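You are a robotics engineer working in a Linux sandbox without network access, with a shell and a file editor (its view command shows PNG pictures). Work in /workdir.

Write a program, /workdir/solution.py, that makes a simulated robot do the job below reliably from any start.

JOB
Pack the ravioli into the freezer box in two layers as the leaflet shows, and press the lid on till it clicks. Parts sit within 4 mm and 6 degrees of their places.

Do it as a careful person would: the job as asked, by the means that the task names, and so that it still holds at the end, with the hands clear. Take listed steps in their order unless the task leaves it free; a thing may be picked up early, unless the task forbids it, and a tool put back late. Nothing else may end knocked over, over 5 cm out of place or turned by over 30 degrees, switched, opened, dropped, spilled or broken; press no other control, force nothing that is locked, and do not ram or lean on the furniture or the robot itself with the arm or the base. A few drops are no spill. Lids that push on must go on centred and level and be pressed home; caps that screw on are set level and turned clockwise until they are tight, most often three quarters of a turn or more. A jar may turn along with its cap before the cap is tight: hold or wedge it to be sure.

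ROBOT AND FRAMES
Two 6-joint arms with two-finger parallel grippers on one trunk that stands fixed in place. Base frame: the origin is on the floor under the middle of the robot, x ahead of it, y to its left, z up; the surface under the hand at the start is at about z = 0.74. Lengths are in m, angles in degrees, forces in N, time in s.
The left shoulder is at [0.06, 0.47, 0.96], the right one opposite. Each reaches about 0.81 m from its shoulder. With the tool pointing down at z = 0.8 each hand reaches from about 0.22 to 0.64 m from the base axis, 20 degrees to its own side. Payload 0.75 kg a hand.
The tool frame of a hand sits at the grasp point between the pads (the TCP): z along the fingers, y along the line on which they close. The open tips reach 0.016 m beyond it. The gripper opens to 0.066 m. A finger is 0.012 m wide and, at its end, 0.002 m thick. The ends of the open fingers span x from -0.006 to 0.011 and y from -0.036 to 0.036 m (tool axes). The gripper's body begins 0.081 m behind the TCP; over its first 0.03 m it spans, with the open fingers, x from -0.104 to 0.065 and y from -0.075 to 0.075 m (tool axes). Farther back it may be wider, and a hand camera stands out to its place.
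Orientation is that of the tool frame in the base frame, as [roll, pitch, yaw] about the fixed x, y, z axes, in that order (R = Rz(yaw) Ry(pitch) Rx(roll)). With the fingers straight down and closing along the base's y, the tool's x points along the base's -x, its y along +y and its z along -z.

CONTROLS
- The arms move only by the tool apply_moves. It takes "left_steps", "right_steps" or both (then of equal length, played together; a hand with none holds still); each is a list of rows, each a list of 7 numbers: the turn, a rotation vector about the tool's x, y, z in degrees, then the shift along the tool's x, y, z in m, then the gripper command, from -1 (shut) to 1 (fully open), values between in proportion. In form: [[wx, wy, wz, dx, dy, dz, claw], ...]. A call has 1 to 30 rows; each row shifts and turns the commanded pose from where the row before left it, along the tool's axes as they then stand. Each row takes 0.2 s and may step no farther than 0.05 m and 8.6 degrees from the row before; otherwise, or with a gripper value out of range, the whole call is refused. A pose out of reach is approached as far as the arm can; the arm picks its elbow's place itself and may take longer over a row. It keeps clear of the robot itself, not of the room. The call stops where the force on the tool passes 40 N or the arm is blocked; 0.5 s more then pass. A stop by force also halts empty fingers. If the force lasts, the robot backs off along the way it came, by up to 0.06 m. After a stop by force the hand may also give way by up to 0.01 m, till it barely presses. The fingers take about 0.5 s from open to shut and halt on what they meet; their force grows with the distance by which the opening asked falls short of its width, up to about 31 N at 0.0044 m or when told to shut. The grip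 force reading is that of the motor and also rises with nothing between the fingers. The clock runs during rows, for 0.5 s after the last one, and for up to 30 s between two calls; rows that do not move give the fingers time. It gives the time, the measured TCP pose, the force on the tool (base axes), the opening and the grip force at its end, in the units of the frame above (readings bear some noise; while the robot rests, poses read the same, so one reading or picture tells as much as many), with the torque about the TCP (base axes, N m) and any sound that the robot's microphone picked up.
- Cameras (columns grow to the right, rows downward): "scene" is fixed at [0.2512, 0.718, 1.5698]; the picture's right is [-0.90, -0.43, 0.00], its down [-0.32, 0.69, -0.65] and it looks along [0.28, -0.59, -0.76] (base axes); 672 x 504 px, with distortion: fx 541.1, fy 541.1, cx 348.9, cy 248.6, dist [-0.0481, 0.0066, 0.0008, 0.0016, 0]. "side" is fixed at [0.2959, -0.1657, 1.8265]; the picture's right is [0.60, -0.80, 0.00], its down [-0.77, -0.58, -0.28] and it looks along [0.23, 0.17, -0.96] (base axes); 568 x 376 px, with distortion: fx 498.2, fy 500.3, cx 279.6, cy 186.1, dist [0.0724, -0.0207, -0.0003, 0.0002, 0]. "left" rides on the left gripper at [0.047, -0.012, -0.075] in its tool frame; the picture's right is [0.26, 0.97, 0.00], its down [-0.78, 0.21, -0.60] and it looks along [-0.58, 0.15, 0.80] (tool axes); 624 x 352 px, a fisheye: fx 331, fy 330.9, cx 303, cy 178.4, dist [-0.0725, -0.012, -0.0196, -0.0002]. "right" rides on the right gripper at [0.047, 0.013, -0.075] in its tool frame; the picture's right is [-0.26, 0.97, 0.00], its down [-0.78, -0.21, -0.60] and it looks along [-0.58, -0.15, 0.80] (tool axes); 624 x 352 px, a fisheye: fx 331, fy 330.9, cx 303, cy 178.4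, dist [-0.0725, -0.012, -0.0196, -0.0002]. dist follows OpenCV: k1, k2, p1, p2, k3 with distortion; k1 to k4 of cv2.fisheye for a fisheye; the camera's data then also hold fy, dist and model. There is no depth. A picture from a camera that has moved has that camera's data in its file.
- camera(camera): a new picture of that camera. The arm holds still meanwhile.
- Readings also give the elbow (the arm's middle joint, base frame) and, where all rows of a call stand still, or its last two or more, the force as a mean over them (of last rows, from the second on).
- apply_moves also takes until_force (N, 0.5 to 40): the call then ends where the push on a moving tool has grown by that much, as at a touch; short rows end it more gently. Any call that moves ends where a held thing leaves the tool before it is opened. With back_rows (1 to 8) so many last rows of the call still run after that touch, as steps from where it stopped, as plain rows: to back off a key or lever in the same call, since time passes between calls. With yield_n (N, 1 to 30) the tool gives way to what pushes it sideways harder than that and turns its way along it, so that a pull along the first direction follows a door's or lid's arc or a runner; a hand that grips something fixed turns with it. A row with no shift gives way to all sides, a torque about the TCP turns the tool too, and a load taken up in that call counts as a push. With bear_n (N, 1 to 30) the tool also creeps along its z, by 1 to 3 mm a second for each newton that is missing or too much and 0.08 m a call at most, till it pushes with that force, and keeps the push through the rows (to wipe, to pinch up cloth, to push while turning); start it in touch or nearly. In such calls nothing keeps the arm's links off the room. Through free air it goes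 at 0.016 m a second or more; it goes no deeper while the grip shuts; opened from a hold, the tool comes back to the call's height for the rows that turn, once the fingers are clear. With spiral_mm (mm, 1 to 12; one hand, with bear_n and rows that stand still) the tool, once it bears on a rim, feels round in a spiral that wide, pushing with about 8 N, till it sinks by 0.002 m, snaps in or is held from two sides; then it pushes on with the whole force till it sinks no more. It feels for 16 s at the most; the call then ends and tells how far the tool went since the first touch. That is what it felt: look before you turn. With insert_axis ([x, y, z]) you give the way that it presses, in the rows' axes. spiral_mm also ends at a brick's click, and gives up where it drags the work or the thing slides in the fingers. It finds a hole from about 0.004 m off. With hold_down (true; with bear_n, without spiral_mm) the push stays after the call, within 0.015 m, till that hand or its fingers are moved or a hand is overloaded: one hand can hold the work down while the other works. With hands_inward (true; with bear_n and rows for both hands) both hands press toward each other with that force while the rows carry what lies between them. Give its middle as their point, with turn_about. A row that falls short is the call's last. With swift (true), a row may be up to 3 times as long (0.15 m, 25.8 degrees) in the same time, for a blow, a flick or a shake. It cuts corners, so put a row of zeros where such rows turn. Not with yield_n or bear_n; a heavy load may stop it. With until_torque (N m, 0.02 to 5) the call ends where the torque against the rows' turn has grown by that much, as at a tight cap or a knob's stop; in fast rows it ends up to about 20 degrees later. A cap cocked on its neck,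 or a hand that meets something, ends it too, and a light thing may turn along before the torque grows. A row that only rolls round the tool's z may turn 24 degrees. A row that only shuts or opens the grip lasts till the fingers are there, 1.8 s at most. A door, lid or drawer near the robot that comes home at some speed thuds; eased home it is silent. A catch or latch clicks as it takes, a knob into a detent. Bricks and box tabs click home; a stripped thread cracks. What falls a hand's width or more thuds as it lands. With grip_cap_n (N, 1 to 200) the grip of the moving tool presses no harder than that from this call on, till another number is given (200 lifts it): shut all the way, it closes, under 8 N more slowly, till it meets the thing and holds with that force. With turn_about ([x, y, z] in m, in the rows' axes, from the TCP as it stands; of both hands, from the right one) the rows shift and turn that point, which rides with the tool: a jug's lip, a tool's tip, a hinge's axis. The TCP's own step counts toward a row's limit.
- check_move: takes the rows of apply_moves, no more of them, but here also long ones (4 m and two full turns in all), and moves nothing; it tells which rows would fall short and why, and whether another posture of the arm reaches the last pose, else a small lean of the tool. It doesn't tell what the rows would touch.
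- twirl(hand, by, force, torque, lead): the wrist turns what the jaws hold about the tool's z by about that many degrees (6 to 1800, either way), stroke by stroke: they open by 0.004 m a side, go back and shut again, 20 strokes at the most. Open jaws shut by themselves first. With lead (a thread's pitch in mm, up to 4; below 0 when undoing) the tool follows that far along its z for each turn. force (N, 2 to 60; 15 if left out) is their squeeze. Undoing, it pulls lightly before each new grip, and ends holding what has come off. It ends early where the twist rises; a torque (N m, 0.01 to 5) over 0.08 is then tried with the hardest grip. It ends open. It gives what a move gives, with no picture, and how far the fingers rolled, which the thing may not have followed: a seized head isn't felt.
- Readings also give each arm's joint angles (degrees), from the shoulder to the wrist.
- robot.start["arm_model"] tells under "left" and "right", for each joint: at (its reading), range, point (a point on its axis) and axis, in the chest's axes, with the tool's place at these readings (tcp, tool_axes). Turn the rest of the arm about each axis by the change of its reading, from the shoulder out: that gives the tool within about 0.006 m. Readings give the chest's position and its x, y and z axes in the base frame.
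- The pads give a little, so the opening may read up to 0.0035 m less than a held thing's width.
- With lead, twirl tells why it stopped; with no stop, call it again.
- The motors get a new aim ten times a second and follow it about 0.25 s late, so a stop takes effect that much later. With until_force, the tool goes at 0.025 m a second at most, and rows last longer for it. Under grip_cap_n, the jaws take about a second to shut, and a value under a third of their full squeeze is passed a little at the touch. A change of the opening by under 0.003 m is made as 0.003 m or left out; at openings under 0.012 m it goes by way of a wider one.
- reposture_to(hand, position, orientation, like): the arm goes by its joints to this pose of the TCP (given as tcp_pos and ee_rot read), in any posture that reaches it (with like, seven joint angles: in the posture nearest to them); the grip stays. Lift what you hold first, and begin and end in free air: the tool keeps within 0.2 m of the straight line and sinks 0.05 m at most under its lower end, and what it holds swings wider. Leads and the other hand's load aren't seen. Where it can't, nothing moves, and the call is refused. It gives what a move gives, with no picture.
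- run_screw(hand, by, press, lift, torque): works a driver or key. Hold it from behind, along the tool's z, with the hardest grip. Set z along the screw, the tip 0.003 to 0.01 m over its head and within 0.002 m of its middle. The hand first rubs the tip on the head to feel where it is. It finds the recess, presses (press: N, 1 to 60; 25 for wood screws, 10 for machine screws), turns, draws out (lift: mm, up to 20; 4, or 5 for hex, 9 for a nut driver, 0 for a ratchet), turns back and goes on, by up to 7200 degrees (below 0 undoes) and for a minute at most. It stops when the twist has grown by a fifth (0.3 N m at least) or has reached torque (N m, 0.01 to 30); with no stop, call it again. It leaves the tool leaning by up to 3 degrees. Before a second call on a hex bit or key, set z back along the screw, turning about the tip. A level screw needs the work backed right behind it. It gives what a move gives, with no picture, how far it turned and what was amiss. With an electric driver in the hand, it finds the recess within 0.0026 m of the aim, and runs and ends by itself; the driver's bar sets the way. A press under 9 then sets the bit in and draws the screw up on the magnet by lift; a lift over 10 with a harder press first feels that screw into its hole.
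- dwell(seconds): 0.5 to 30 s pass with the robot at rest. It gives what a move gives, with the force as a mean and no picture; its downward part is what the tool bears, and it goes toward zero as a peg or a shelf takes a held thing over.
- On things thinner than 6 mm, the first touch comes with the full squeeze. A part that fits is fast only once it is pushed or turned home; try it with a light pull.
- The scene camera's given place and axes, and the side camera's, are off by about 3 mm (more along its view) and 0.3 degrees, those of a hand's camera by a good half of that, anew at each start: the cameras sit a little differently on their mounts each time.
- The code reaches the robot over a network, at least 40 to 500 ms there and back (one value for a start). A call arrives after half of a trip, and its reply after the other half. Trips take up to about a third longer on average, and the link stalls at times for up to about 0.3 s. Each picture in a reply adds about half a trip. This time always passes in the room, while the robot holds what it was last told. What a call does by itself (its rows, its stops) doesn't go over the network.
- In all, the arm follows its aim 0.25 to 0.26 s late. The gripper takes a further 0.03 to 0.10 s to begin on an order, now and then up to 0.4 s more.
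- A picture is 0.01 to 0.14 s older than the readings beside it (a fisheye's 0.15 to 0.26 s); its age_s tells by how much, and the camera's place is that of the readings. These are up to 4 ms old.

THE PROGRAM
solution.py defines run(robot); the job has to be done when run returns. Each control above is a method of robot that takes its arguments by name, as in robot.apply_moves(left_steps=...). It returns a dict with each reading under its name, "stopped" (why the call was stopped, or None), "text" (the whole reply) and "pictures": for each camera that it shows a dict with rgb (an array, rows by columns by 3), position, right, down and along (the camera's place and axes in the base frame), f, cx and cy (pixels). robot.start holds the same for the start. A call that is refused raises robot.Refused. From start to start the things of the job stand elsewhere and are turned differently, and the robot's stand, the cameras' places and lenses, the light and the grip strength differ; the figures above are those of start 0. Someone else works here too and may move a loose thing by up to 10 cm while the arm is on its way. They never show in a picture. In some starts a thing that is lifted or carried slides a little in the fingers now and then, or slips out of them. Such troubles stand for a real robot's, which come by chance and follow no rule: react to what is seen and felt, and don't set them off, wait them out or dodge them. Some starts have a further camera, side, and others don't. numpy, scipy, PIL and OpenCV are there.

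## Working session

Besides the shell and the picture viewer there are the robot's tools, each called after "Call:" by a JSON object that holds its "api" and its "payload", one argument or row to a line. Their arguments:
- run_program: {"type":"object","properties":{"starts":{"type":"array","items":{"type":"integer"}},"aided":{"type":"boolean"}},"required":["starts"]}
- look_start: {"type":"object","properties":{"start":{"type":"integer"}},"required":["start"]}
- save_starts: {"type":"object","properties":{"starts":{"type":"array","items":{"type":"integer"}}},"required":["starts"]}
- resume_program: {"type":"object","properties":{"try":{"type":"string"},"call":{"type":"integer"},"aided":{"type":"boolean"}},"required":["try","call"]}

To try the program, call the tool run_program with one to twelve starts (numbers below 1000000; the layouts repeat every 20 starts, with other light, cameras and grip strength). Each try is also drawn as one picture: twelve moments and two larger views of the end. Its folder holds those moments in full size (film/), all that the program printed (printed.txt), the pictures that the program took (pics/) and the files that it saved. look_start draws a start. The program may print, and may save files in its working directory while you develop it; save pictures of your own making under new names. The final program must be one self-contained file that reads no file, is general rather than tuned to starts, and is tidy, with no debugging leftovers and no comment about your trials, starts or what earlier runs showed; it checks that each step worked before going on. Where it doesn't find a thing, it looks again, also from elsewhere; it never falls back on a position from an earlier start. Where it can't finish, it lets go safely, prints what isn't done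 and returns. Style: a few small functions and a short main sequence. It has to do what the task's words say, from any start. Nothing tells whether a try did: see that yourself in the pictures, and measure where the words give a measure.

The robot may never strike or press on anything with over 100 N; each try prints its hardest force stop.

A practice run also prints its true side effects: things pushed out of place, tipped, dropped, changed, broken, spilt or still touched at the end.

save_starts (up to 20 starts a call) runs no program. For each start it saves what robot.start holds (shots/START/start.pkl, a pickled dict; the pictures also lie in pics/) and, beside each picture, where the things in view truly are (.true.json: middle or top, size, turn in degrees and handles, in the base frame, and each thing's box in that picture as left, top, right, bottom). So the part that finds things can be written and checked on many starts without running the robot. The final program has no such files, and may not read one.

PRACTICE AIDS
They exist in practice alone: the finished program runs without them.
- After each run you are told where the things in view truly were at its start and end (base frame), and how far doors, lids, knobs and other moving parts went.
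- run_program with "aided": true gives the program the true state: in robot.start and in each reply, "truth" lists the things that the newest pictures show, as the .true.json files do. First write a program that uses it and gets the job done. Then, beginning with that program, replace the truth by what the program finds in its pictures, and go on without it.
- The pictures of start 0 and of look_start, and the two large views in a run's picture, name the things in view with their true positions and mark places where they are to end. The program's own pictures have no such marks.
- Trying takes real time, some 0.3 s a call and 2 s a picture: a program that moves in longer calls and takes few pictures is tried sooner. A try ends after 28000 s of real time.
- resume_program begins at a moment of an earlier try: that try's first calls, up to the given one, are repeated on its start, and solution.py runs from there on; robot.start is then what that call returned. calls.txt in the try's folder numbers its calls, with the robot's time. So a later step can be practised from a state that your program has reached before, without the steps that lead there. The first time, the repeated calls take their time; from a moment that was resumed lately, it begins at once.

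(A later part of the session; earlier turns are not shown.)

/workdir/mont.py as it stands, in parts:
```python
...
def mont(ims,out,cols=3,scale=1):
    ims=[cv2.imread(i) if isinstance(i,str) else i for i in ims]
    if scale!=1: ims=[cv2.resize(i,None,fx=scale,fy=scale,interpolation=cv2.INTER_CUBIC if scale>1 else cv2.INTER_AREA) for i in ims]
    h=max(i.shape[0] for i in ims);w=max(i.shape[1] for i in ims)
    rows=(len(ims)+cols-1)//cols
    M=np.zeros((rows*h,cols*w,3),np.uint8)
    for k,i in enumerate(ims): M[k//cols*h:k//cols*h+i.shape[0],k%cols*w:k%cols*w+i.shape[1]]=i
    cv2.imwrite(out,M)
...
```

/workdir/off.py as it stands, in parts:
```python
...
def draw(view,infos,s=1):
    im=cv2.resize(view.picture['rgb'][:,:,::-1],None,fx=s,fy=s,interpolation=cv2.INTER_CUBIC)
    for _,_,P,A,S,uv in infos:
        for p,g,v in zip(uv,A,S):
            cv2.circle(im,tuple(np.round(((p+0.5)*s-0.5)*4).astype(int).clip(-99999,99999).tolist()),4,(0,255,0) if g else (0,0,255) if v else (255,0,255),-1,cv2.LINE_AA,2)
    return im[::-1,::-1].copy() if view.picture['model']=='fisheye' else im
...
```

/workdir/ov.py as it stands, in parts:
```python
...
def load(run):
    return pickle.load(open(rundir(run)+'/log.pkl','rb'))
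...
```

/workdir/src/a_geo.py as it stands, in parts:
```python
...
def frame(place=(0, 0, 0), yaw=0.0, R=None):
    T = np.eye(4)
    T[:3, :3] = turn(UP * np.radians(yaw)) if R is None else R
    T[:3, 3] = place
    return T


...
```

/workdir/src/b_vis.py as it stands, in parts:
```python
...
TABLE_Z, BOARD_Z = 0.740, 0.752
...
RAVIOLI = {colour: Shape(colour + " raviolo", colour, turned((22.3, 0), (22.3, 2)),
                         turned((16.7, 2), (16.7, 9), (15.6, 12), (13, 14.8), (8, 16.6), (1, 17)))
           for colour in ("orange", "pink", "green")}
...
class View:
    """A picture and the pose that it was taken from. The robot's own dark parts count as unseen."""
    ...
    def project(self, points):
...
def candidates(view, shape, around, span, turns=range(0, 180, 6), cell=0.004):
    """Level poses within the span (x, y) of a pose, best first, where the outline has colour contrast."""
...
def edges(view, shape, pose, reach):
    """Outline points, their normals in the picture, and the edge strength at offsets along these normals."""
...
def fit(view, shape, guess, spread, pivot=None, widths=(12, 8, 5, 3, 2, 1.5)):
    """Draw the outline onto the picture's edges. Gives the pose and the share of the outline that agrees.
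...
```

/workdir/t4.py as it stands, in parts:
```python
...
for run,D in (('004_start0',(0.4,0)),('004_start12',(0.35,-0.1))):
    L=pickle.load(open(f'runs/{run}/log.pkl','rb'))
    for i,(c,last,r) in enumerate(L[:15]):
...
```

```bash
cd /workdir && cat src/c_arm.py && cat src/d_skill.py
```

```text
# ---------------------------------------------------------------- arms

TIP = frame((0.0035, 0, 0.016))     # middle of the fingertips in the tool frame
WRIST = (-0.0035, 0, -0.216)        # the wrist, seen from the fingertips
REACH = 0.597                       # from shoulder to wrist
OPEN = 0.066
CLEAR_Z = 0.855                     # fingertips this high pass over everything on the board
PLAY = np.radians([0.18, 1.6, 1.0, 0.42, 0.55, 0.3])  # dead band of each joint, from its friction


class Arm:
    """One arm. Its poses are those of the fingertips, corrected by what its camera has seen."""

    def __init__(self, robot, side, board):
        self.robot, self.side, self.board = robot, side, board
        model, joints = robot.start["arm_model"][side], [0, 1, 3, 4, 5, 6]
        chest = np.array(robot.start["chest position"])
        self.zero = np.radians(model["at"])[joints]
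        self.points = np.array(model["point"])[joints] + chest
        self.axes = [axis / norm(axis) for axis in np.array(model["axis"])[joints]]
        self.tool = frame(model["tcp"] + chest, R=turn(rotvec(np.array(model["tool_axes"]).T)))
        self.shoulder = self.points[1]
        self.skew, self.shift = np.eye(3), np.zeros(3)
        self.slack, self.claw = np.zeros(6), 1.0
        self.take(robot.start)
        self.mount, self.mount_errors = inv(self.reading) @ camera_pose(robot.start["pictures"][side]), []

    def take(self, reply):
        self.reply = reply
        R = Rotation.from_euler("xyz", reply[self.side + "_ee_rot"], degrees=True).as_matrix()
        self.reading = frame(reply[self.side + "_tcp_pos"], R=R)
        self.width = reply[self.side + "_width"]
        self.joints = self.solve(self.reading, np.radians(reply[self.side + "_joint angles"])[[0, 1, 3, 4, 5, 6]])

    @property
    def pose(self):
        return frame(self.reading[:3, 3] + self.shift, R=self.skew @ self.reading[:3, :3]) @ TIP

    def as_read(self, pose):
        T = pose @ inv(TIP)
        return frame(T[:3, 3] - self.shift, R=self.skew.T @ T[:3, :3])

    def forward(self, joints):
        T, lines = np.eye(4), []
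        for axis, point, angle in zip(self.axes, self.points, joints - self.zero):
            lines.append((T[:3, :3] @ axis, apply(T, point)))
            R = turn(axis * angle)
            T = T @ frame(point - R @ point, R=R)
        T = T @ self.tool
        axes, points = np.moveaxis(np.array(lines), 1, 0)
        return T, np.c_[np.cross(axes, T[:3, 3] - points), axes].T

    def solve(self, goal, joints):
        for _ in range(5):
            T, jacobian = self.forward(joints)
            error = np.r_[goal[:3, 3] - T[:3, 3], rotvec(goal[:3, :3] @ T[:3, :3].T)]
            joints = joints + np.linalg.solve(jacobian, error)
        return joints

    def stretch(self, pose):
        """The way from shoulder to wrist for this pose."""
        return apply(self.as_read(pose) @ TIP, WRIST) - self.shoulder

    def twist(self, pose):
        """The roll of the wrist for this pose, in degrees."""
        return wrap(heading_of(pose) - bearing(self.stretch(pose)))

    def strain(self, *poses):
        """0 where the poses are easy for the arm, over 1 where one of them is beyond it."""
        return max(max((norm(self.stretch(pose)) - REACH + 0.05) / 0.045, (abs(self.twist(pose)) - 130) / 31, 0)
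                   for pose in poses)

    def path(self, start, goal, speed):
        """An eased straight path, a pose a row, that turns the wrist the way round that it can go."""
        swing = self.twist(goal) - self.twist(start) + wrap(bearing(self.stretch(goal)) - bearing(self.stretch(start)))
        tilt = rotvec(start[:3, :3].T @ turn(UP * np.radians(-swing)) @ goal[:3, :3])
        way = goal[:3, 3] - start[:3, 3]
        rows = max(norm(way) / (0.2 * speed), (abs(swing) + np.degrees(norm(tilt))) / min(5.0, 50 * speed))
        count = np.arange(1, rows + (1.6 if rows > 1 else 1.01))
        steps = np.minimum(np.minimum(count, count[::-1]), 2.5)
        for t in np.cumsum(steps) / steps.sum():
            pose = frame(start[:3, 3] + t * way, R=turn(UP * np.radians(t * swing)) @ start[:3, :3] @ turn(t * tilt))
            stretch = self.stretch(pose)
            yield frame(stretch * min(0, REACH / norm(stretch) - 1)) @ pose

    def send(self, rows, **options):
        for k in range(0, len(rows), 30):
            steps = [[float(v) for v in (*row, self.claw)] for row in rows[k:k + 30]]
            self.take(self.robot.apply_moves(**{self.side + "_steps": steps}, **options))
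            if self.reply["stopped"]:
                break
        return self.reply["stopped"]

    def move(self, *goals, speed=0.13, gain=1.0, **options):
        """Go through the poses. A joint that reverses is given its dead band on top."""
        rows, start, joints = [], self.pose, self.joints
        aim = self.forward(joints + self.slack * PLAY / 2)[0]
        for goal in goals:
            for pose in self.path(start, goal, speed):
                change = gain * (self.solve(self.as_read(pose), joints) - joints)
                joints, self.slack = joints + change, np.clip(self.slack + 22 * change / PLAY, -1, 1)
                step = inv(aim) @ (aim := self.forward(joints + self.slack * PLAY / 2)[0])
                rows.append(np.r_[np.degrees(rotvec(step[:3, :3])), step[:3, 3]])
            start = goal
        return self.send(rows, **options)

    def travel(self, goal, **options):
        """Go to a pose, over the top of everything unless it is close by."""
        ends = [self.pose, goal]
        if norm((goal - self.pose)[:2, 3]) < 0.025 and abs(self.twist(goal) - self.twist(self.pose)) < 20:
            ends = []
        return self.move(*[raised(T, CLEAR_Z - T[2, 3]) for T in ends if T[2, 3] < CLEAR_Z], goal, **options)

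    def miss(self, goal):
        """How far the hand is from a pose: a degree counts as much as 1.5 mm."""
        gap = inv(self.pose) @ goal
        return max(norm(gap[:3, 3]), 0.085 * norm(rotvec(gap[:3, :3])))

    def settle(self, goal, within=0.0013, tries=6):
        for _ in range(tries):
            if self.miss(goal) < within or self.move(goal, gain=0.7):
                break

    def grip(self, opening, **options):
        self.claw = 2 * opening / OPEN - 1
        return self.send(np.zeros((2, 6)), **options)

    def view(self):
        picture = self.robot.camera(camera=self.side)["pictures"][self.side]
        self.reading = camera_pose(picture) @ inv(self.mount)
        view = View(picture, self.mount)
        if self.width > OPEN - 0.001:
            self.mount_errors += mount_error(view, self.width)
        error = np.median(self.mount_errors, axis=0) if self.mount_errors else np.zeros(3)
        view.pose = self.pose @ inv(TIP) @ frame(error) @ self.mount
        return view

    def level(self, view, seen, height, yaw=None):
        """Correct the hand's pose by a thing that is known to stand level at this height (and yaw)."""
        tool = self.pose @ inv(TIP)
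        R = turn(UP * np.radians(0 if yaw is None else wrap(yaw - yaw_of(seen), 180))) @ turn(np.cross(seen[:3, 2], UP))
        fix = frame(tool[:3, 3], R=R) @ frame(-tool[:3, 3])
        lift = height - (fix @ seen)[2, 3]
        self.skew, self.shift, view.pose = R @ self.skew, self.shift + UP * lift, raised(fix, lift) @ view.pose
        return frame((raised(fix, lift) @ seen)[:3, 3], yaw_of(fix @ seen))


def mount_error(view, width):
    """Where the camera truly sits, from the open fingertips in a view given in the tool frame; [] if unclear."""
    bright, rows, gaps = view.rgb.max(2), [], []
    for side in (-1, 1):
        corner = np.array([0.0085, side * width / 2, 0.016])
        pixel = view.project(corner)
        outward = view.project(corner + np.array([3, -side * 3, 10]) * 1e-4) - pixel
        patch = cv2.getRectSubPix(bright, (45, 45), tuple(pixel))
        dark, light = np.percentile(patch, [5, 50])
        spots = np.argwhere(patch < dark + 0.35 * (light - dark))[:, ::-1] - 22
        if light < 2 * dark or not len(spots):
            return []
        gaps.append(spots[np.argsort(spots @ outward)[-3:]].mean(0) + 0.7 * outward / norm(outward))
        rows.append((view.project(corner - np.eye(3) * 1e-4) - pixel).T / 1e-4)
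    error, rest = np.linalg.lstsq(np.vstack(rows), np.hstack(gaps), rcond=None)[:2]
    return [error] if rest[0] < 6 and norm(error) < 0.007 else []


# ---------------------------------------------------------------- finding and taking things

class Trouble(Exception):
    """A step could not be done."""


def best_fit(view, shape, guesses, spread, pivot=None, count=3):
    fits = [fit(view, shape, guess, spread, pivot) for guess in islice(guesses, count)]
    return max(fits, key=lambda found: found[1], default=(None, 0))


def find_board(robot):
    for name in ("scene", "side", "left", "right"):
        if name in robot.start["pictures"]:
            view = View(robot.start["pictures"][name])
            guesses = candidates(view, BOARD, frame((0.47, 0, BOARD_Z)), (0.2, 0.3), range(-21, 22, 3), 0.008)
            pose, share = best_fit(view, BOARD, guesses, (0.02, 0.02, 0.004, 0.3 if name in "scene side" else 3, 3))
            if share > 0.5:
                return frame((*pose[:2, 3], BOARD_Z), yaw_of(pose))
    raise Trouble("the board was not found")


def ground(arm, pose):
    """Height of the surface under a pose."""
    return BOARD_Z if (abs(apply(inv(arm.board), pose[:3, 3])) < BOARD.size / 2)[:2].all() else TABLE_Z


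def survey(arm, place, swing=0, distance=0.17):
    """Look at a place from high up."""
    sight = hand_at((0, 0, 0), bearing(place[:3, 3] - arm.shoulder) + swing, -5)
    arm.travel(frame(place[:3, 3] - distance * sight[:3, :3] @ (-0.42, 0, 0.9)) @ sight)
    return arm.view()


def find(arm, shape, near, wanted=lambda pose: True):
    """Search for a thing around a pose, from several sides if need be."""
    for swing, distance in ((0, 0.17), (50, 0.2), (-50, 0.2), (20, 0.28), (-20, 0.28)):
        view = survey(arm, near, swing, distance)
        guesses = filter(wanted, candidates(view, shape, frame(near[:3, 3]), (0.2, 0.2)))
        pose, share = best_fit(view, shape, guesses, (0.01, 0.01, 0.003, 1.5, 6), arm.pose[:3, 3])
        if share > 0.6 and wanted(pose):
            return arm.level(view, pose, ground(arm, pose)), view
    raise Trouble(f"the {shape.name} was not found")


def take_bearings(arm, view):
    """Set the yaw of a levelled hand right by the edges of the board."""
    guesses = candidates(view, BOARD, arm.board, (0.03, 0.03), range(-8, 9, 2))
    seen, share = best_fit(view, BOARD, guesses, (0.01, 0.01, 0.001, 0.3, 2), arm.pose[:3, 3])
    if share > 0.3:
        arm.board = arm.level(view, seen, BOARD_Z, yaw_of(arm.board))


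def look_at(arm, shape, pose, doubt=0.004):
    """Measure anew a thing that stands about at this pose; None if it is not there."""
    view = arm.view()
    guesses = [pose, *islice(candidates(view, shape, pose, (0.02, 0.02), range(-9, 10, 3)), 1)]
    seen, share = best_fit(view, shape, guesses, (doubt, doubt, 0.002, 1, 3), arm.pose[:3, 3])
    return arm.level(view, seen, pose[2, 3]) if share > 0.45 else None


def pick(arm, shape, pose, grasp, force=31):
    """Close in on a thing, looking twice on the way, and grip it. Gives its pose in the hand, or None."""
    arm.grip(OPEN)
    for height in (0.06, 0.02):
        arm.travel(raised(pose @ grasp, height))
        if (pose := look_at(arm, shape, pose)) is None:
            return None
    arm.move(pose @ grasp, speed=0.04)
    arm.settle(pose @ grasp)
    arm.grip(0, grip_cap_n=force)
    return inv(arm.pose) @ pose


def easiest(arm, options):
    """Of (cost, poses, choice) options, the choice that is cheap and whose poses the arm reaches well."""
    scored = [(cost + (strain := arm.strain(*poses)) ** 2 + 100 * max(strain - 1, 0), strain, choice)
              for cost, poses, choice in options]
    return min(scored, key=lambda entry: entry[0])[1:]


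def rib_grasps(height, offsets=(0,), leans=range(-15, 26, 5)):
    """Costs and poses of the hand on an upright rib along the x of a thing."""
    return [(abs(lean) / 20 + abs(offset) / 0.02, hand_at((offset, 0, height), heading, lean))
            for offset, heading, lean in product(offsets, (0, 180), leans)]
```

```bash
cd /workdir && cat e.py && cat dev.py && cat mk.sh && cat off.py && cat ov.py && cat tr.py && cat mont.py && ls
```

```text
def run(robot):
    board=find_board(robot); print(show(board))
    L,R=Arm(robot,'left',board),Arm(robot,'right',board)
    survey(L,board@frame((0,0.3,0)))
    _,v=find(R,LID,R.board@frame((0.02,-0.25,0))); take_bearings(R,v); lid=look_at(R,LID,_)
    for k in range(2):
        rest=R.board@frame((-0.03,-0.545,TABLE_Z-BOARD_Z))
        st,(g,goal)=easiest(R,[(c,[lid@g,(t:=rest@frame(yaw=y))@g],(g,t)) for c,g in rib_grasps(0.014) for y in(0,180)])
        print(st,show(g))
        held=pick(R,LID,lid,g)
        if held is not None: break
        lid=find(R,LID,lid)[0]
    print('held',show(held@frame()),show(inv(g)))
    R.move(raised(R.pose,0.04)); v=R.view(); T,sc=fit(v,LID,R.pose@held,(0.003,0.003,0.003,3,2),R.pose[:3,3])
    R.travel(raised(goal@g,0.02)); R.move(goal@g,speed=0.04); R.grip(0.04); R.move(raised(R.pose,0.05)); R.grip(OPEN)
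    box=R.board@frame((0.04,0,0))
    for k in range(3):
        box=find(R,BOX,box)[0]; tell('box')
        work=R.board@frame((0.072,-0.338,0),90)
        opts=[]
        for wall,half,off in((0,0.065,0.06),(180,0.065,0.06),(90,0.095,0.035),(270,0.095,0.035)):
            for c,g in rib_grasps(0.034,(-off,-off/2,0,off/2,off)):
                g=frame(yaw=wall)@frame((0,half,0))@g
                for y in(0,180):
                    t=work@frame(yaw=y); opts.append((c*0.3+abs(wrap(yaw_of(t)-yaw_of(box)))/180,[raised(box@g,0.02),t@g],(g,t)))
        st,(g,goal)=easiest(R,opts); print(st,show(g),g[:3,2])
        held=pick(R,BOX,box,g); tell('box')
        if held is not None: break
    R.move(raised(R.pose,0.04),speed=0.04); v=R.view(); T,sc=fit(v,BOX,R.pose@held,(0.003,0.003,0.003,6,2),R.pose[:3,3]); tell('box')
    print(R.reply['right_force'])
    R.move(raised(goal@g,0.04),speed=0.08);  v=R.view(); T,sc=fit(v,BOX,R.pose@held,(0.003,0.003,0.003,6,2),R.pose[:3,3]); tell('box')
    R.move(goal@g,speed=0.04); R.grip(0.04); R.move(raised(R.pose,0.05)); R.grip(OPEN)
    box=find(R,BOX,work)[0]; tell('box')
    for hd,ln,at in((-135,-17,(1,1)),(135,-17,(1,-1)),(-45,-17,(-1,1)),(45,-17,(-1,-1)),(45,20,(1,1)),(90,0,(0,0)),(90,-15,(0,0)),(0,0,(0,.5))):
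        R.travel(hand_at(box[:3,3]+[at[0]*0.032,at[1]*0.062,0.075],hd,ln)); print(hd,ln,'strain',R.strain(R.pose),R.miss(hand_at(box[:3,3]+[at[0]*0.032,at[1]*0.062,0.075],hd,ln)))
        b=look_at(R,BOX,box)
        if b is not None: box=b
    find(R,SHELF,R.board@frame((-0.06,-0.25,0))); tell('shelf')
    find(R,LONG,R.board@frame((-0.1,0,0))); tell('divider')


# ======================= dev wrapper
import pickle as _pk, time as _time, traceback as _tb
class _Dev:
    n=0; truth=None; log=[]; k=0; pic_call=0; clock=0
def show(T): return "None" if T is None else f"{(T[:3,3]*1000).round(1)} t{np.degrees(np.cross(UP,T[:3,2]))[:2].round(1)} y{yaw_of(T):.1f}"
_fit=fit
def fit(view,shape,guess,spread,pivot=None,*a,**k):
    T,sc=_fit(view,shape,guess,spread,pivot,*a,**k)[:2]
    _Dev.log.append(dict(call=_Dev.pic_call,cam={k:v for k,v in view.picture.items() if k!='rgb'},pose=view.pose.copy(),shape=shape.name,guess=guess,spread=spread,pivot=pivot,a=a,k=k,T=T,sc=sc,truth=_Dev.truth))
    print(f"   fit#{_Dev.pic_call} {shape.name} {show(T)} sc {sc:.2f} d{((T-guess)[:3,3]*1000).round(1)}")
    return T,sc
class _Proxy:
    def __init__(s,r): s._r=r; s.start=r.start; s.Refused=r.Refused; _Dev.truth=r.start.get('truth')
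    def __getattr__(s,name):
        f=getattr(s._r,name)
        def call(*a,**k):
            r=f(*a,**k); _Dev.n+=1; _Dev.clock=r.get('clock',_Dev.clock)
            if name=='camera': _Dev.pic_call=_Dev.n; _Dev.truth=r.get('truth'); cv2.imwrite(f'p{_Dev.n:04d}.png',list(r['pictures'].values())[0]['rgb'][:,:,::-1])
            if r.get('stopped'): print(f"   !! call {_Dev.n} stopped: {r['stopped']}")
            for key in r:
                if 'sound' in key or 'heard' in key: print(f"   !! call {_Dev.n} {key}: {r[key]}")
            return r
        return call
_level=Arm.level
def _lv(s,view,seen,h,yaw=None):
    T=_level(s,view,seen,h,yaw); print(f"     level {s.side} skew {np.degrees(rotvec(s.skew)).round(1)} dz {s.shift[2]*1000:.1f} -> {show(T)}"); return T
Arm.level=_lv
_grip=Arm.grip
def _gr(s,w,**k):
    r=_grip(s,w,**k); print(f"   grip#{_Dev.n} {s.side} {w} {k} -> w {s.width} F {s.reply[s.side+'_gripper_force']} at {show(s.pose)}"); return r
Arm.grip=_gr
def tell(*names):
    for t in _Dev.truth or []:
        if any(n in t['name'] for n in names): print('   TRUE',t['name'],t['centre'],t['yaw'],'tilt',t['tilt'])
_run=run
def run(robot):
    try: _run(_Proxy(robot))
    except Exception: print(_tb.format_exc())
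    finally: _pk.dump(_Dev.log,open('log.pkl','wb')); print('END calls',_Dev.n,'clock',_Dev.clock)
#!/bin/sh
cd /workdir; cat src/a_geo.py src/b_vis.py src/c_arm.py src/d_skill.py "$@" dev.py > solution.py; python3 -m py_compile solution.py
import pickle,types,glob,time,sys
INFO=[]
def DEBUG(view,shape,points,agree,seen): INFO.append((view,shape,points,agree,seen,view.project(points)))
exec(''.join(open(f'/workdir/src/{f}.py').read() for f in ('a_geo','b_vis','c_arm')))
from mont import mont
from tr import truth
def start(s): return pickle.load(open(f'/workdir/shots/{s}/start.pkl','rb'))
def draw(view,infos,s=1):
    im=cv2.resize(view.picture['rgb'][:,:,::-1],None,fx=s,fy=s,interpolation=cv2.INTER_CUBIC)
    for _,_,P,A,S,uv in infos:
        for p,g,v in zip(uv,A,S):
            cv2.circle(im,tuple(np.round(((p+0.5)*s-0.5)*4).astype(int).clip(-99999,99999).tolist()),4,(0,255,0) if g else (0,0,255) if v else (255,0,255),-1,cv2.LINE_AA,2)
    return im[::-1,::-1].copy() if view.picture['model']=='fisheye' else im
def show(T): return f"{(T[:3,3]*1000).round(1)} tilt {np.degrees(np.cross(UP,T[:3,2]))[:2].round(1)} yaw {yaw_of(T):.1f}"
"""ov.py RUN call call ...: overlay of the logged fits"""
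from off import *
SH={s.name:s for s in list(globals().values())+list(RAVIOLI.values()) if isinstance(s,Shape)}
def rundir(r): return sorted(glob.glob(f'/workdir/runs/{r}*'))[-1]
def load(run):
    return pickle.load(open(rundir(run)+'/log.pkl','rb'))
def picfile(run,call):
    return f'{rundir(run)}/pics/000_scene.png' if call==0 else f'{rundir(run)}/p{call:04d}.png'
def view_of(run,e): return View(dict(e['cam'],rgb=cv2.imread(picfile(run,e['call']))[:,:,::-1].copy()),e['pose'])
def info(v,shape,T):
    P,ac,st,seen=edges(v,shape,T,3); return (v,shape,P,st[:,4:9].max(1)>0.3,seen,v.project(P))
if __name__=='__main__':
    run=sys.argv[1]; L=load(run); ims=[]; calls=[a for a in sys.argv[2:] if not a.startswith('x')]; sc=float(([a[1:] for a in sys.argv[2:] if a.startswith('x')] or [1])[0])
    allc=sorted(int(f[-8:-4]) for f in glob.glob(rundir(run)+'/p[0-9]*.png')); sel=[]
    for c in calls: lo,hi=(c.split('-')*2)[:2] if '-' in c else (c,c); sel+=[x for x in sorted(set(allc)) if int(lo)<=x<=int(hi)]
    for c in sel:
        E=[e for e in L if e['call']==c]
        if not E: im=cv2.imread(picfile(run,c)); im=im[::-1,::-1].copy() if im.shape[0]==352 else im; im=cv2.resize(im,None,fx=max(sc,1),fy=max(sc,1))
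        else:
            best={}
            for e in E:
                key=e['shape'] if 'raviolo' not in e['shape'] else len(best)
                if key not in best or e['sc']>best[key]['sc']: best[key]=e
            im=draw(view_of(run,E[0]),[info(view_of(run,e),SH[e['shape']],e['T']) for e in best.values()],max(sc,1))
        cv2.putText(im,str(c),(4,18),0,0.6,(0,255,255),2); ims.append(im)
    mont(ims,'/workdir/v/a.png',min(len(ims),max(1,int(3.05/sc))),min(sc,1))
import json,glob
def truth(s):
    out=[]
    for f in glob.glob(f'/workdir/shots/{s}/pics/*.true.json'):
        for t in json.load(open(f))['things']:
            if not any(o['name']==t['name'] and o['centre']==t['centre'] for o in out): out.append(t)
    return out
if __name__=='__main__':
    import numpy as np
    for s in range(20):
        T=truth(s)
        print(s,' | '.join(f"{t['name'][:7]} {t['centre'][0]:.3f} {t['centre'][1]:.3f} {t['yaw']:.0f}" for t in T if 'raviolo' not in t['name']))
        R=[t for t in T if 'raviolo' in t['name']]
        P=np.array([t['centre'][:2] for t in R])
        D=np.linalg.norm(P[:,None]-P[None],axis=2)+np.eye(len(P))
        print('    ',len(R),'x',P[:,0].min(),P[:,0].max(),'y',P[:,1].min(),P[:,1].max(),'mind',D.min().round(3),'tilts',[t['tilt'] for t in R if t['tilt']], 'z',sorted(set(t['centre'][2] for t in R)), [t['foot_top_z'] for t in T if t['name']=='freezer box'])
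import sys,cv2,numpy as np
def mont(ims,out,cols=3,scale=1):
    ims=[cv2.imread(i) if isinstance(i,str) else i for i in ims]
    if scale!=1: ims=[cv2.resize(i,None,fx=scale,fy=scale,interpolation=cv2.INTER_CUBIC if scale>1 else cv2.INTER_AREA) for i in ims]
    h=max(i.shape[0] for i in ims);w=max(i.shape[1] for i in ims)
    rows=(len(ims)+cols-1)//cols
    M=np.zeros((rows*h,cols*w,3),np.uint8)
    for k,i in enumerate(ims): M[k//cols*h:k//cols*h+i.shape[0],k%cols*w:k%cols*w+i.shape[1]]=i
    cv2.imwrite(out,M)
if __name__=='__main__':
    mont(sys.argv[4:],sys.argv[1],int(sys.argv[2]),float(sys.argv[3]))
S.pkl
__pycache__
cam.py
dev.py
e.py
kin.py
mk.sh
mont.py
off.py
ov.py
pics
plot.py
runs
shots
solution.py
src
start0
t1.py
t10.py
t11.py
t12.py
t13.py
t14.py
t15.py
t16.py
t2.py
t3.py
t4.py
t5.py
t6.py
t7.py
t8.py
t9.py
tr.py
v
vis.py
xlib.py
```

View /workdir/start0/pics/000_scene.png

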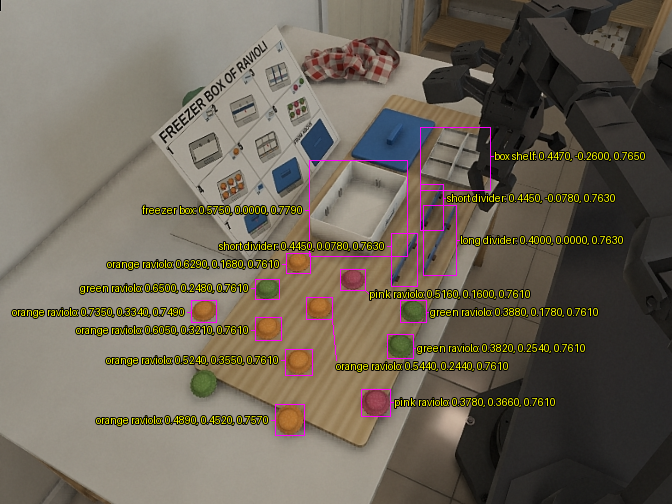

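View /workdir/start0/pics/000_side.png

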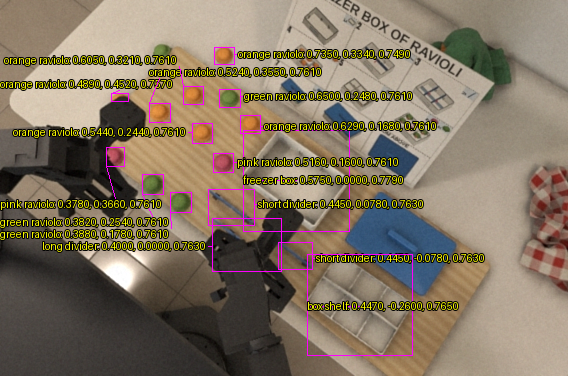

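```bash
cd /workdir && python3 tr.py; ls runs; cat runs/008_start0/printed.txt | tail -40
```

```text
0 freezer 0.575 0.000 -90 | long di 0.400 0.000 -90 | short d 0.445 0.078 -90 | short d 0.445 -0.078 -90 | box she 0.447 -0.260 -88
     11 x 0.378 0.735 y 0.16 0.452 mind 0.076 tilts [22] z [0.749, 0.757, 0.761] [[0.752, 0.806]]
1 freezer 0.526 -0.020 21 | long di 0.345 0.003 -90 | short d 0.390 0.081 -90 | short d 0.389 -0.075 -90 | box she 0.391 -0.257 -88
     11 x 0.295 0.676 y 0.148 0.429 mind 0.074 tilts [19] z [0.749, 0.756, 0.761] [[0.752, 0.806]]
2 freezer 0.438 -0.049 87 | long di 0.293 -0.041 -90 | short d 0.338 0.037 -90 | short d 0.337 -0.119 -90 | box she 0.338 -0.301 -88
     11 x 0.284 0.544 y 0.128 0.409 mind 0.07 tilts [24] z [0.757, 0.761] [[0.752, 0.806]]
3 freezer 0.526 -0.173 63 | long di 0.350 -0.150 -90 | short d 0.395 -0.072 -90 | short d 0.395 -0.228 -90 | box she 0.397 -0.410 -88
     11 x 0.303 0.66 y -0.03 0.304 mind 0.081 tilts [24, 22, 20] z [0.749, 0.756, 0.757, 0.761] [[0.752, 0.806]]
4 freezer 0.525 -0.050 -90 | long di 0.350 -0.050 -90 | short d 0.395 0.028 -90 | short d 0.395 -0.128 -90 | box she 0.355 -0.302 -96
     11 x 0.352 0.627 y 0.105 0.396 mind 0.07 tilts [28] z [0.758, 0.761] [[0.752, 0.806]]
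5 freezer 0.459 -0.087 78 | long di 0.300 -0.050 -90 | short d 0.345 0.028 -90 | short d 0.345 -0.128 -90 | box she 0.347 -0.310 -88
     11 x 0.283 0.632 y 0.093 0.423 mind 0.085 tilts [] z [0.749, 0.761] [[0.752, 0.806]]
6 freezer 0.462 -0.011 -135 | long di 0.288 0.010 -90 | short d 0.334 0.088 -90 | short d 0.333 -0.068 -90 | box she 0.334 -0.250 -88
     11 x 0.278 0.633 y 0.146 0.442 mind 0.072 tilts [] z [0.749, 0.761] [[0.752, 0.806]]
7 freezer 0.470 -0.093 -90 | long di 0.295 -0.095 -90 | short d 0.340 -0.016 -90 | short d 0.341 -0.172 -90 | box she 0.344 -0.354 -88
     11 x 0.317 0.642 y 0.068 0.311 mind 0.072 tilts [] z [0.749, 0.761] [[0.752, 0.806]]
8 freezer 0.475 -0.081 22 | long di 0.300 -0.050 -90 | short d 0.345 0.028 -90 | short d 0.345 -0.128 -90 | box she 0.347 -0.310 -88
     11 x 0.28 0.615 y 0.119 0.447 mind 0.074 tilts [] z [0.749, 0.761] [[0.752, 0.806]]
9 freezer 0.525 0.000 -90 | long di 0.350 0.000 -90 | short d 0.395 0.078 -90 | short d 0.395 -0.078 -90 | box she 0.397 -0.260 -88
     11 x 0.306 0.681 y 0.145 0.473 mind 0.077 tilts [25] z [0.749, 0.757, 0.761] [[0.752, 0.806]]
10 freezer 0.544 0.045 -94 | long di 0.391 0.063 -91 | short d 0.436 0.141 -91 | short d 0.435 -0.015 -91 | box she 0.435 -0.197 -89
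     11 x 0.371 0.734 y 0.208 0.502 mind 0.073 tilts [] z [0.749, 0.761] [[0.752, 0.806]]
11 freezer 0.485 -0.028 178 | long di 0.300 -0.050 -90 | short d 0.345 0.028 -90 | short d 0.345 -0.128 -90 | box she 0.347 -0.310 -88
     11 x 0.271 0.63 y 0.113 0.425 mind 0.073 tilts [] z [0.749, 0.761] [[0.752, 0.806]]
12 freezer 0.525 -0.100 -90 | long di 0.350 -0.100 -90 | short d 0.395 -0.022 -90 | short d 0.395 -0.178 -90 | box she 0.397 -0.360 -88
     11 x 0.355 0.69 y 0.057 0.363 mind 0.076 tilts [] z [0.749, 0.761] [[0.752, 0.806]]
13 freezer 0.475 -0.100 -90 | long di 0.300 -0.100 -90 | short d 0.345 -0.022 -90 | short d 0.345 -0.178 -90 | box she 0.347 -0.360 -88
     11 x 0.269 0.648 y 0.044 0.37 mind 0.08 tilts [] z [0.749, 0.761] [[0.752, 0.806]]
14 freezer 0.475 -0.100 -90 | long di 0.300 -0.100 -90 | short d 0.345 -0.022 -90 | short d 0.345 -0.178 -90 | box she 0.347 -0.360 -88
     11 x 0.281 0.649 y 0.05 0.398 mind 0.078 tilts [] z [0.749, 0.761] [[0.752, 0.806]]
15 freezer 0.540 0.003 -179 | long di 0.350 -0.050 -90 | short d 0.395 0.028 -90 | short d 0.395 -0.128 -90 | box she 0.397 -0.310 -88
     11 x 0.327 0.658 y 0.119 0.372 mind 0.074 tilts [16] z [0.755, 0.761] [[0.752, 0.806]]
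16 freezer 0.480 -0.030 -105 | long di 0.300 0.000 -90 | short d 0.345 0.078 -90 | short d 0.345 -0.078 -90 | box she 0.347 -0.260 -88
     11 x 0.286 0.55 y 0.169 0.486 mind 0.071 tilts [] z [0.749, 0.761] [[0.752, 0.806]]
17 freezer 0.472 -0.031 6 | long di 0.300 -0.050 -90 | short d 0.345 0.028 -90 | short d 0.345 -0.128 -90 | box she 0.347 -0.310 -88
     11 x 0.279 0.646 y 0.12 0.399 mind 0.073 tilts [] z [0.749, 0.761] [[0.752, 0.806]]
18 freezer 0.503 0.071 -98 | long di 0.350 0.050 -90 | short d 0.395 0.128 -90 | short d 0.395 -0.028 -90 | box she 0.397 -0.210 -88
     11 x 0.301 0.673 y 0.201 0.542 mind 0.069 tilts [25, 21] z [0.749, 0.756, 0.757, 0.761] [[0.752, 0.806]]
19 freezer 0.535 0.003 -168 | long di 0.350 0.000 -90 | short d 0.395 0.078 -90 | short d 0.395 -0.078 -90 | box she 0.397 -0.260 -88
     11 x 0.3 0.673 y 0.129 0.447 mind 0.078 tilts [27, 19] z [0.749, 0.756, 0.758, 0.761] [[0.752, 0.806]]
002_start0
003_start0
004_start0
004_start12
005_start0
005_start3
006_start3
007_start0
007_start6
008_start0
008_start6
   TRUE box shelf [0.447, -0.26, 0.765] -88.0 tilt 0
-135 -17 strain 0.6720841120596925 0.0026248325479051385
   fit#48 box [ 588.8 -340.3  750. ] t[ 0.4 -0.4] y90.8 sc 0.60 d[ 1.9 -3.2 -2. ]
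   fit#48 box [ 588.9 -340.4  749.9] t[ 0.5 -0.3] y91.0 sc 0.60 d[-2.1  0.7 -2.1]
     level right skew [-1.  -2.3  0.1] dz 2.5 -> [ 588.4 -341.1  752. ] t[0. 0.] y91.0
135 -17 strain 0 0.0017534658880116508
   fit#51 box [ 587.7 -341.8  750. ] t[-0.3 -0.3] y90.2 sc 0.48 d[-0.7 -0.6 -2. ]
   fit#51 box [ 587.5 -342.   749.9] t[-0.3 -0.5] y90.5 sc 0.50 d[ 3.1 -0.8 -2.1]
     level right skew [-0.7 -1.8  0.1] dz 4.1 -> [ 586.7 -341.5  752. ] t[0. 0.] y90.5
-45 -17 strain 0.47162993854031426 0.002346085456971182
   fit#54 box [ 588.2 -339.1  753.2] t[-0.3 -0.2] y91.4 sc 0.40 d[1.5 2.4 1.2]
45 -17 strain 0.37481204380384575 0.001726203577839817
   fit#56 box [ 587.3 -338.8  754.1] t[ 1.  -0.1] y90.6 sc 0.44 d[0.7 2.6 2.1]
   fit#56 box [ 586.6 -328.2  750.1] t[-0.7  0.3] y90.6 sc 0.30 d[-8.   5.2 -1.9]
45 20 strain 0 0.0018184690655586864
   fit#58 box [ 588.8 -341.4  752.5] t[-0.1 -0.2] y90.5 sc 0.33 d[2.1 0.  0.5]
   fit#58 box [ 589.6 -340.9  751.7] t[0.1 0. ] y90.6 sc 0.33 d[-1.1  0.6 -0.3]
90 0 strain 0.14792941837351736 0.0011360436393506033
   fit#60 box [ 587.7 -338.   751.8] t[0.5 0.1] y90.3 sc 0.47 d[ 1.   3.5 -0.2]
   fit#60 box [ 587.8 -337.2  751.6] t[0.1 0. ] y90.1 sc 0.46 d[ 1.2  0.2 -0.4]
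     level right skew [-1.2 -2.   0.1] dz 4.3 -> [ 587.9 -338.8  752. ] t[0. 0.] y90.3
90 -15 strain 0.5370030353171126 0.0008406103902879457
   fit#62 box [ 587.4 -341.7  753.5] t[-0.5  0.2] y90.0 sc 0.50 d[-0.5 -2.9  1.5]
   fit#62 box [ 587.3 -342.   753.6] t[-0.3  0.2] y90.0 sc 0.53 d[-0.6  0.8  1.6]
     level right skew [-0.9 -2.2  0.1] dz 2.7 -> [ 587.7 -341.5  752. ] t[0. 0.] y90.0
0 0 strain 0.4394791941083057 0.0019377592621238181
   fit#64 box [ 587.5 -341.2  751.1] t[0.  0.2] y91.1 sc 0.41 d[-0.2  0.4 -0.9]
   fit#66 shelf [ 442.7 -264.5  753.8] t[ 0.  -0.1] y92.5 sc 0.93 d[-1.  -1.1  1.8]
   fit#66 shelf [ 441.3 -233.3  753.4] t[ 0.  -0.2] y92.6 sc 0.55 d[-2.4 -2.   1.4]
   fit#66 shelf [ 611.  -297.9  754.9] t[ 0.1 -0.7] y1.1 sc 0.67 d[3.4 1.4 2.9]
     level right skew [-0.9 -2.1  0.1] dz 1.0 -> [ 442.3 -264.5  752. ] t[0. 0.] y92.5
   TRUE box shelf [0.447, -0.26, 0.765] -88.0 tilt 0
   fit#68 long divider [446.6 -53.8 752.9] t[ 0. -1.] y91.5 sc 0.76 d[-1.9 -0.6  0.9]
   fit#68 long divider [444.7  10.  753.6] t[ 0.3 -1.1] y91.7 sc 0.74 d[ 0.2 -0.8  1.6]
   fit#68 long divider [444.9  36.8 750.9] t[-0.7 -0.8] y91.3 sc 0.78 d[ 0.4 -6.1 -1.1]
     level right skew [-0.3 -1.3  0.1] dz 1.8 -> [442.5  38.8 752. ] t[0. 0.] y91.3
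   TRUE long divider [0.4, 0.0, 0.763] -90.0 tilt 0
   TRUE short divider [0.445, 0.078, 0.763] -90.0 tilt 0
   TRUE short divider [0.445, -0.078, 0.763] -90.0 tilt 0
END calls 68 clock 126.5
```

```bash
cd /workdir && python3 - <<'E'
import pickle
L=pickle.load(open('runs/004_start0/log.pkl','rb'))
print(type(L),len(L))
e=L[5]
print(type(e), e.keys() if isinstance(e,dict) else [type(x) for x in e])
for e in L[:40]:
    if isinstance(e,dict): print({k:(type(v).__name__ if not isinstance(v,(str,int,float)) else v) for k,v in e.items()})
    break
E
ls runs/004_start0 runs/004_start0/pics | head -60; cat t16.py
```

```text
<class 'list'> 22
<class 'tuple'> [<class 'str'>, <class 'dict'>, <class 'dict'>]
runs/004_start0:
calls.txt
film
film.png
fr.pkl
log.pkl
pics
printed.txt
solution.py

runs/004_start0/pics:
000_left.json
000_left.png
000_right.json
000_right.png
000_scene.json
000_scene.png
000_side.json
000_side.png
003_right.json
003_right.png
006_right.json
006_right.png
008_right.json
008_right.png
011_right.json
011_right.png
013_right.json
013_right.png
016_right.json
016_right.png
018_right.json
018_right.png
020_right.json
020_right.png
023_right.json
023_right.png
025_right.json
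025_right.png
027_right.json
027_right.png
030_right.json
030_right.png
032_right.json
032_right.png
035_right.json
035_right.png
037_right.json
037_right.png
040_right.json
040_right.png
042_right.json
042_right.png
044_left.json
044_left.png
047_left.json
047_left.png
049_left.json
049_left.png
052_left.json
from ov import *
ims=[]
for run in('008_start0','008_start6'):
    L=load(run)
    for c in sorted(set(e['call'] for e in L if e['shape']=='box')):
        e=max([e for e in L if e['call']==c and e['shape']=='box'],key=lambda e:e['sc']); v=view_of(run,e)
        R=[fit(v,BOX,frame(d)@e['guess'],e['spread'],e['pivot']) for d in([0,0,0],[0.003,0.003,0.002],[-0.003,0.003,-0.002])]
        T,sc=R[0]; print(run[4:],c,show(T),round(sc,2),'was',round(e['sc'],2),'spread',np.ptp([r[0][:3,3] for r in R],axis=0).round(4)*1000)
        if c>47 and run[-1]=='0': ims.append(draw(v,[info(v,BOX,T)]))
mont(ims[:6],'v/a.png',3)
```

```bash
cd /workdir && cat > t17.py <<'E'
from off import *
from itertools import islice
ims=[]
for run in('004_start0','004_start12'):
    L=pickle.load(open(f'runs/{run}/log.pkl','rb'))
    fs=sorted(glob.glob(f'runs/{run}/pics/*_left.png'))[1:]
    import json
    for f in fs:
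        j=json.load(open(f[:-4]+'.json'))
        pic=dict(j,rgb=cv2.imread(f)[:,:,::-1].copy())
        for k in('position','right','down','along'): pic[k]=np.array(pic[k])
        v=View(pic); infos=[]
        t0=time.time()
        s=''
        for col,sh in RAVIOLI.items():
            for g in islice(candidates(v,sh,frame((0.5,0.3,BOARD_Z)),(0.3,0.3),[0]),7):
                T,sc=fit(v,sh,g,(0.01,0.01,0.01,5,1))
                s+=f' {col[0]}{sc:.2f}'
                if sc>0.3:
                    P,ac,st,seen=edges(v,sh,T,3); infos.append((v,sh,P,st[:,4:9].max(1)>0.3,seen,v.project(P)))
        print(f[-22:],round(time.time()-t0,2),s)
        ims.append(draw(v,infos))
mont(ims[:9],'v/a.png',3)
E
python3 t17.py
```

```text
art0/pics/044_left.png 0.13  o1.00 o1.00 o0.48 o0.93 o0.83 p0.81 g1.00
art0/pics/047_left.png 0.13  o1.00 o0.93 o0.94 o0.95 o0.47 p1.00 g0.67 g0.88 g0.71
art0/pics/049_left.png 0.11  o1.00 o1.00 o0.83 o0.81 o0.72 p0.69 g0.95 g0.54
art0/pics/052_left.png 0.11  o1.00 o0.88 o0.81 p1.00 g1.00 g0.84
art0/pics/054_left.png 0.17  o1.00 o1.00 o0.75 o0.42 o0.63 o0.47 p0.98 g0.99 g0.88 g0.65 g0.41 g0.60
rt12/pics/047_left.png 0.11  o1.00 o0.67 o0.47 o0.81 g1.00 g0.89 g0.87 g0.68
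rt12/pics/049_left.png 0.14  o0.91 o1.00 o1.00 o0.95 o0.70 p0.87 g1.00 g1.00 g0.76
rt12/pics/052_left.png 0.1  o0.93 o0.91 o0.78 o0.21 g1.00 g1.00 g0.74
rt12/pics/054_left.png 0.1  o1.00 o0.88 o0.64 g0.95 g0.85 g0.69 g0.87
rt12/pics/057_left.png 0.15  o1.00 o0.97 o0.78 o0.50 p0.58 p0.61 g1.00 g0.62 g0.64 g0.61
```

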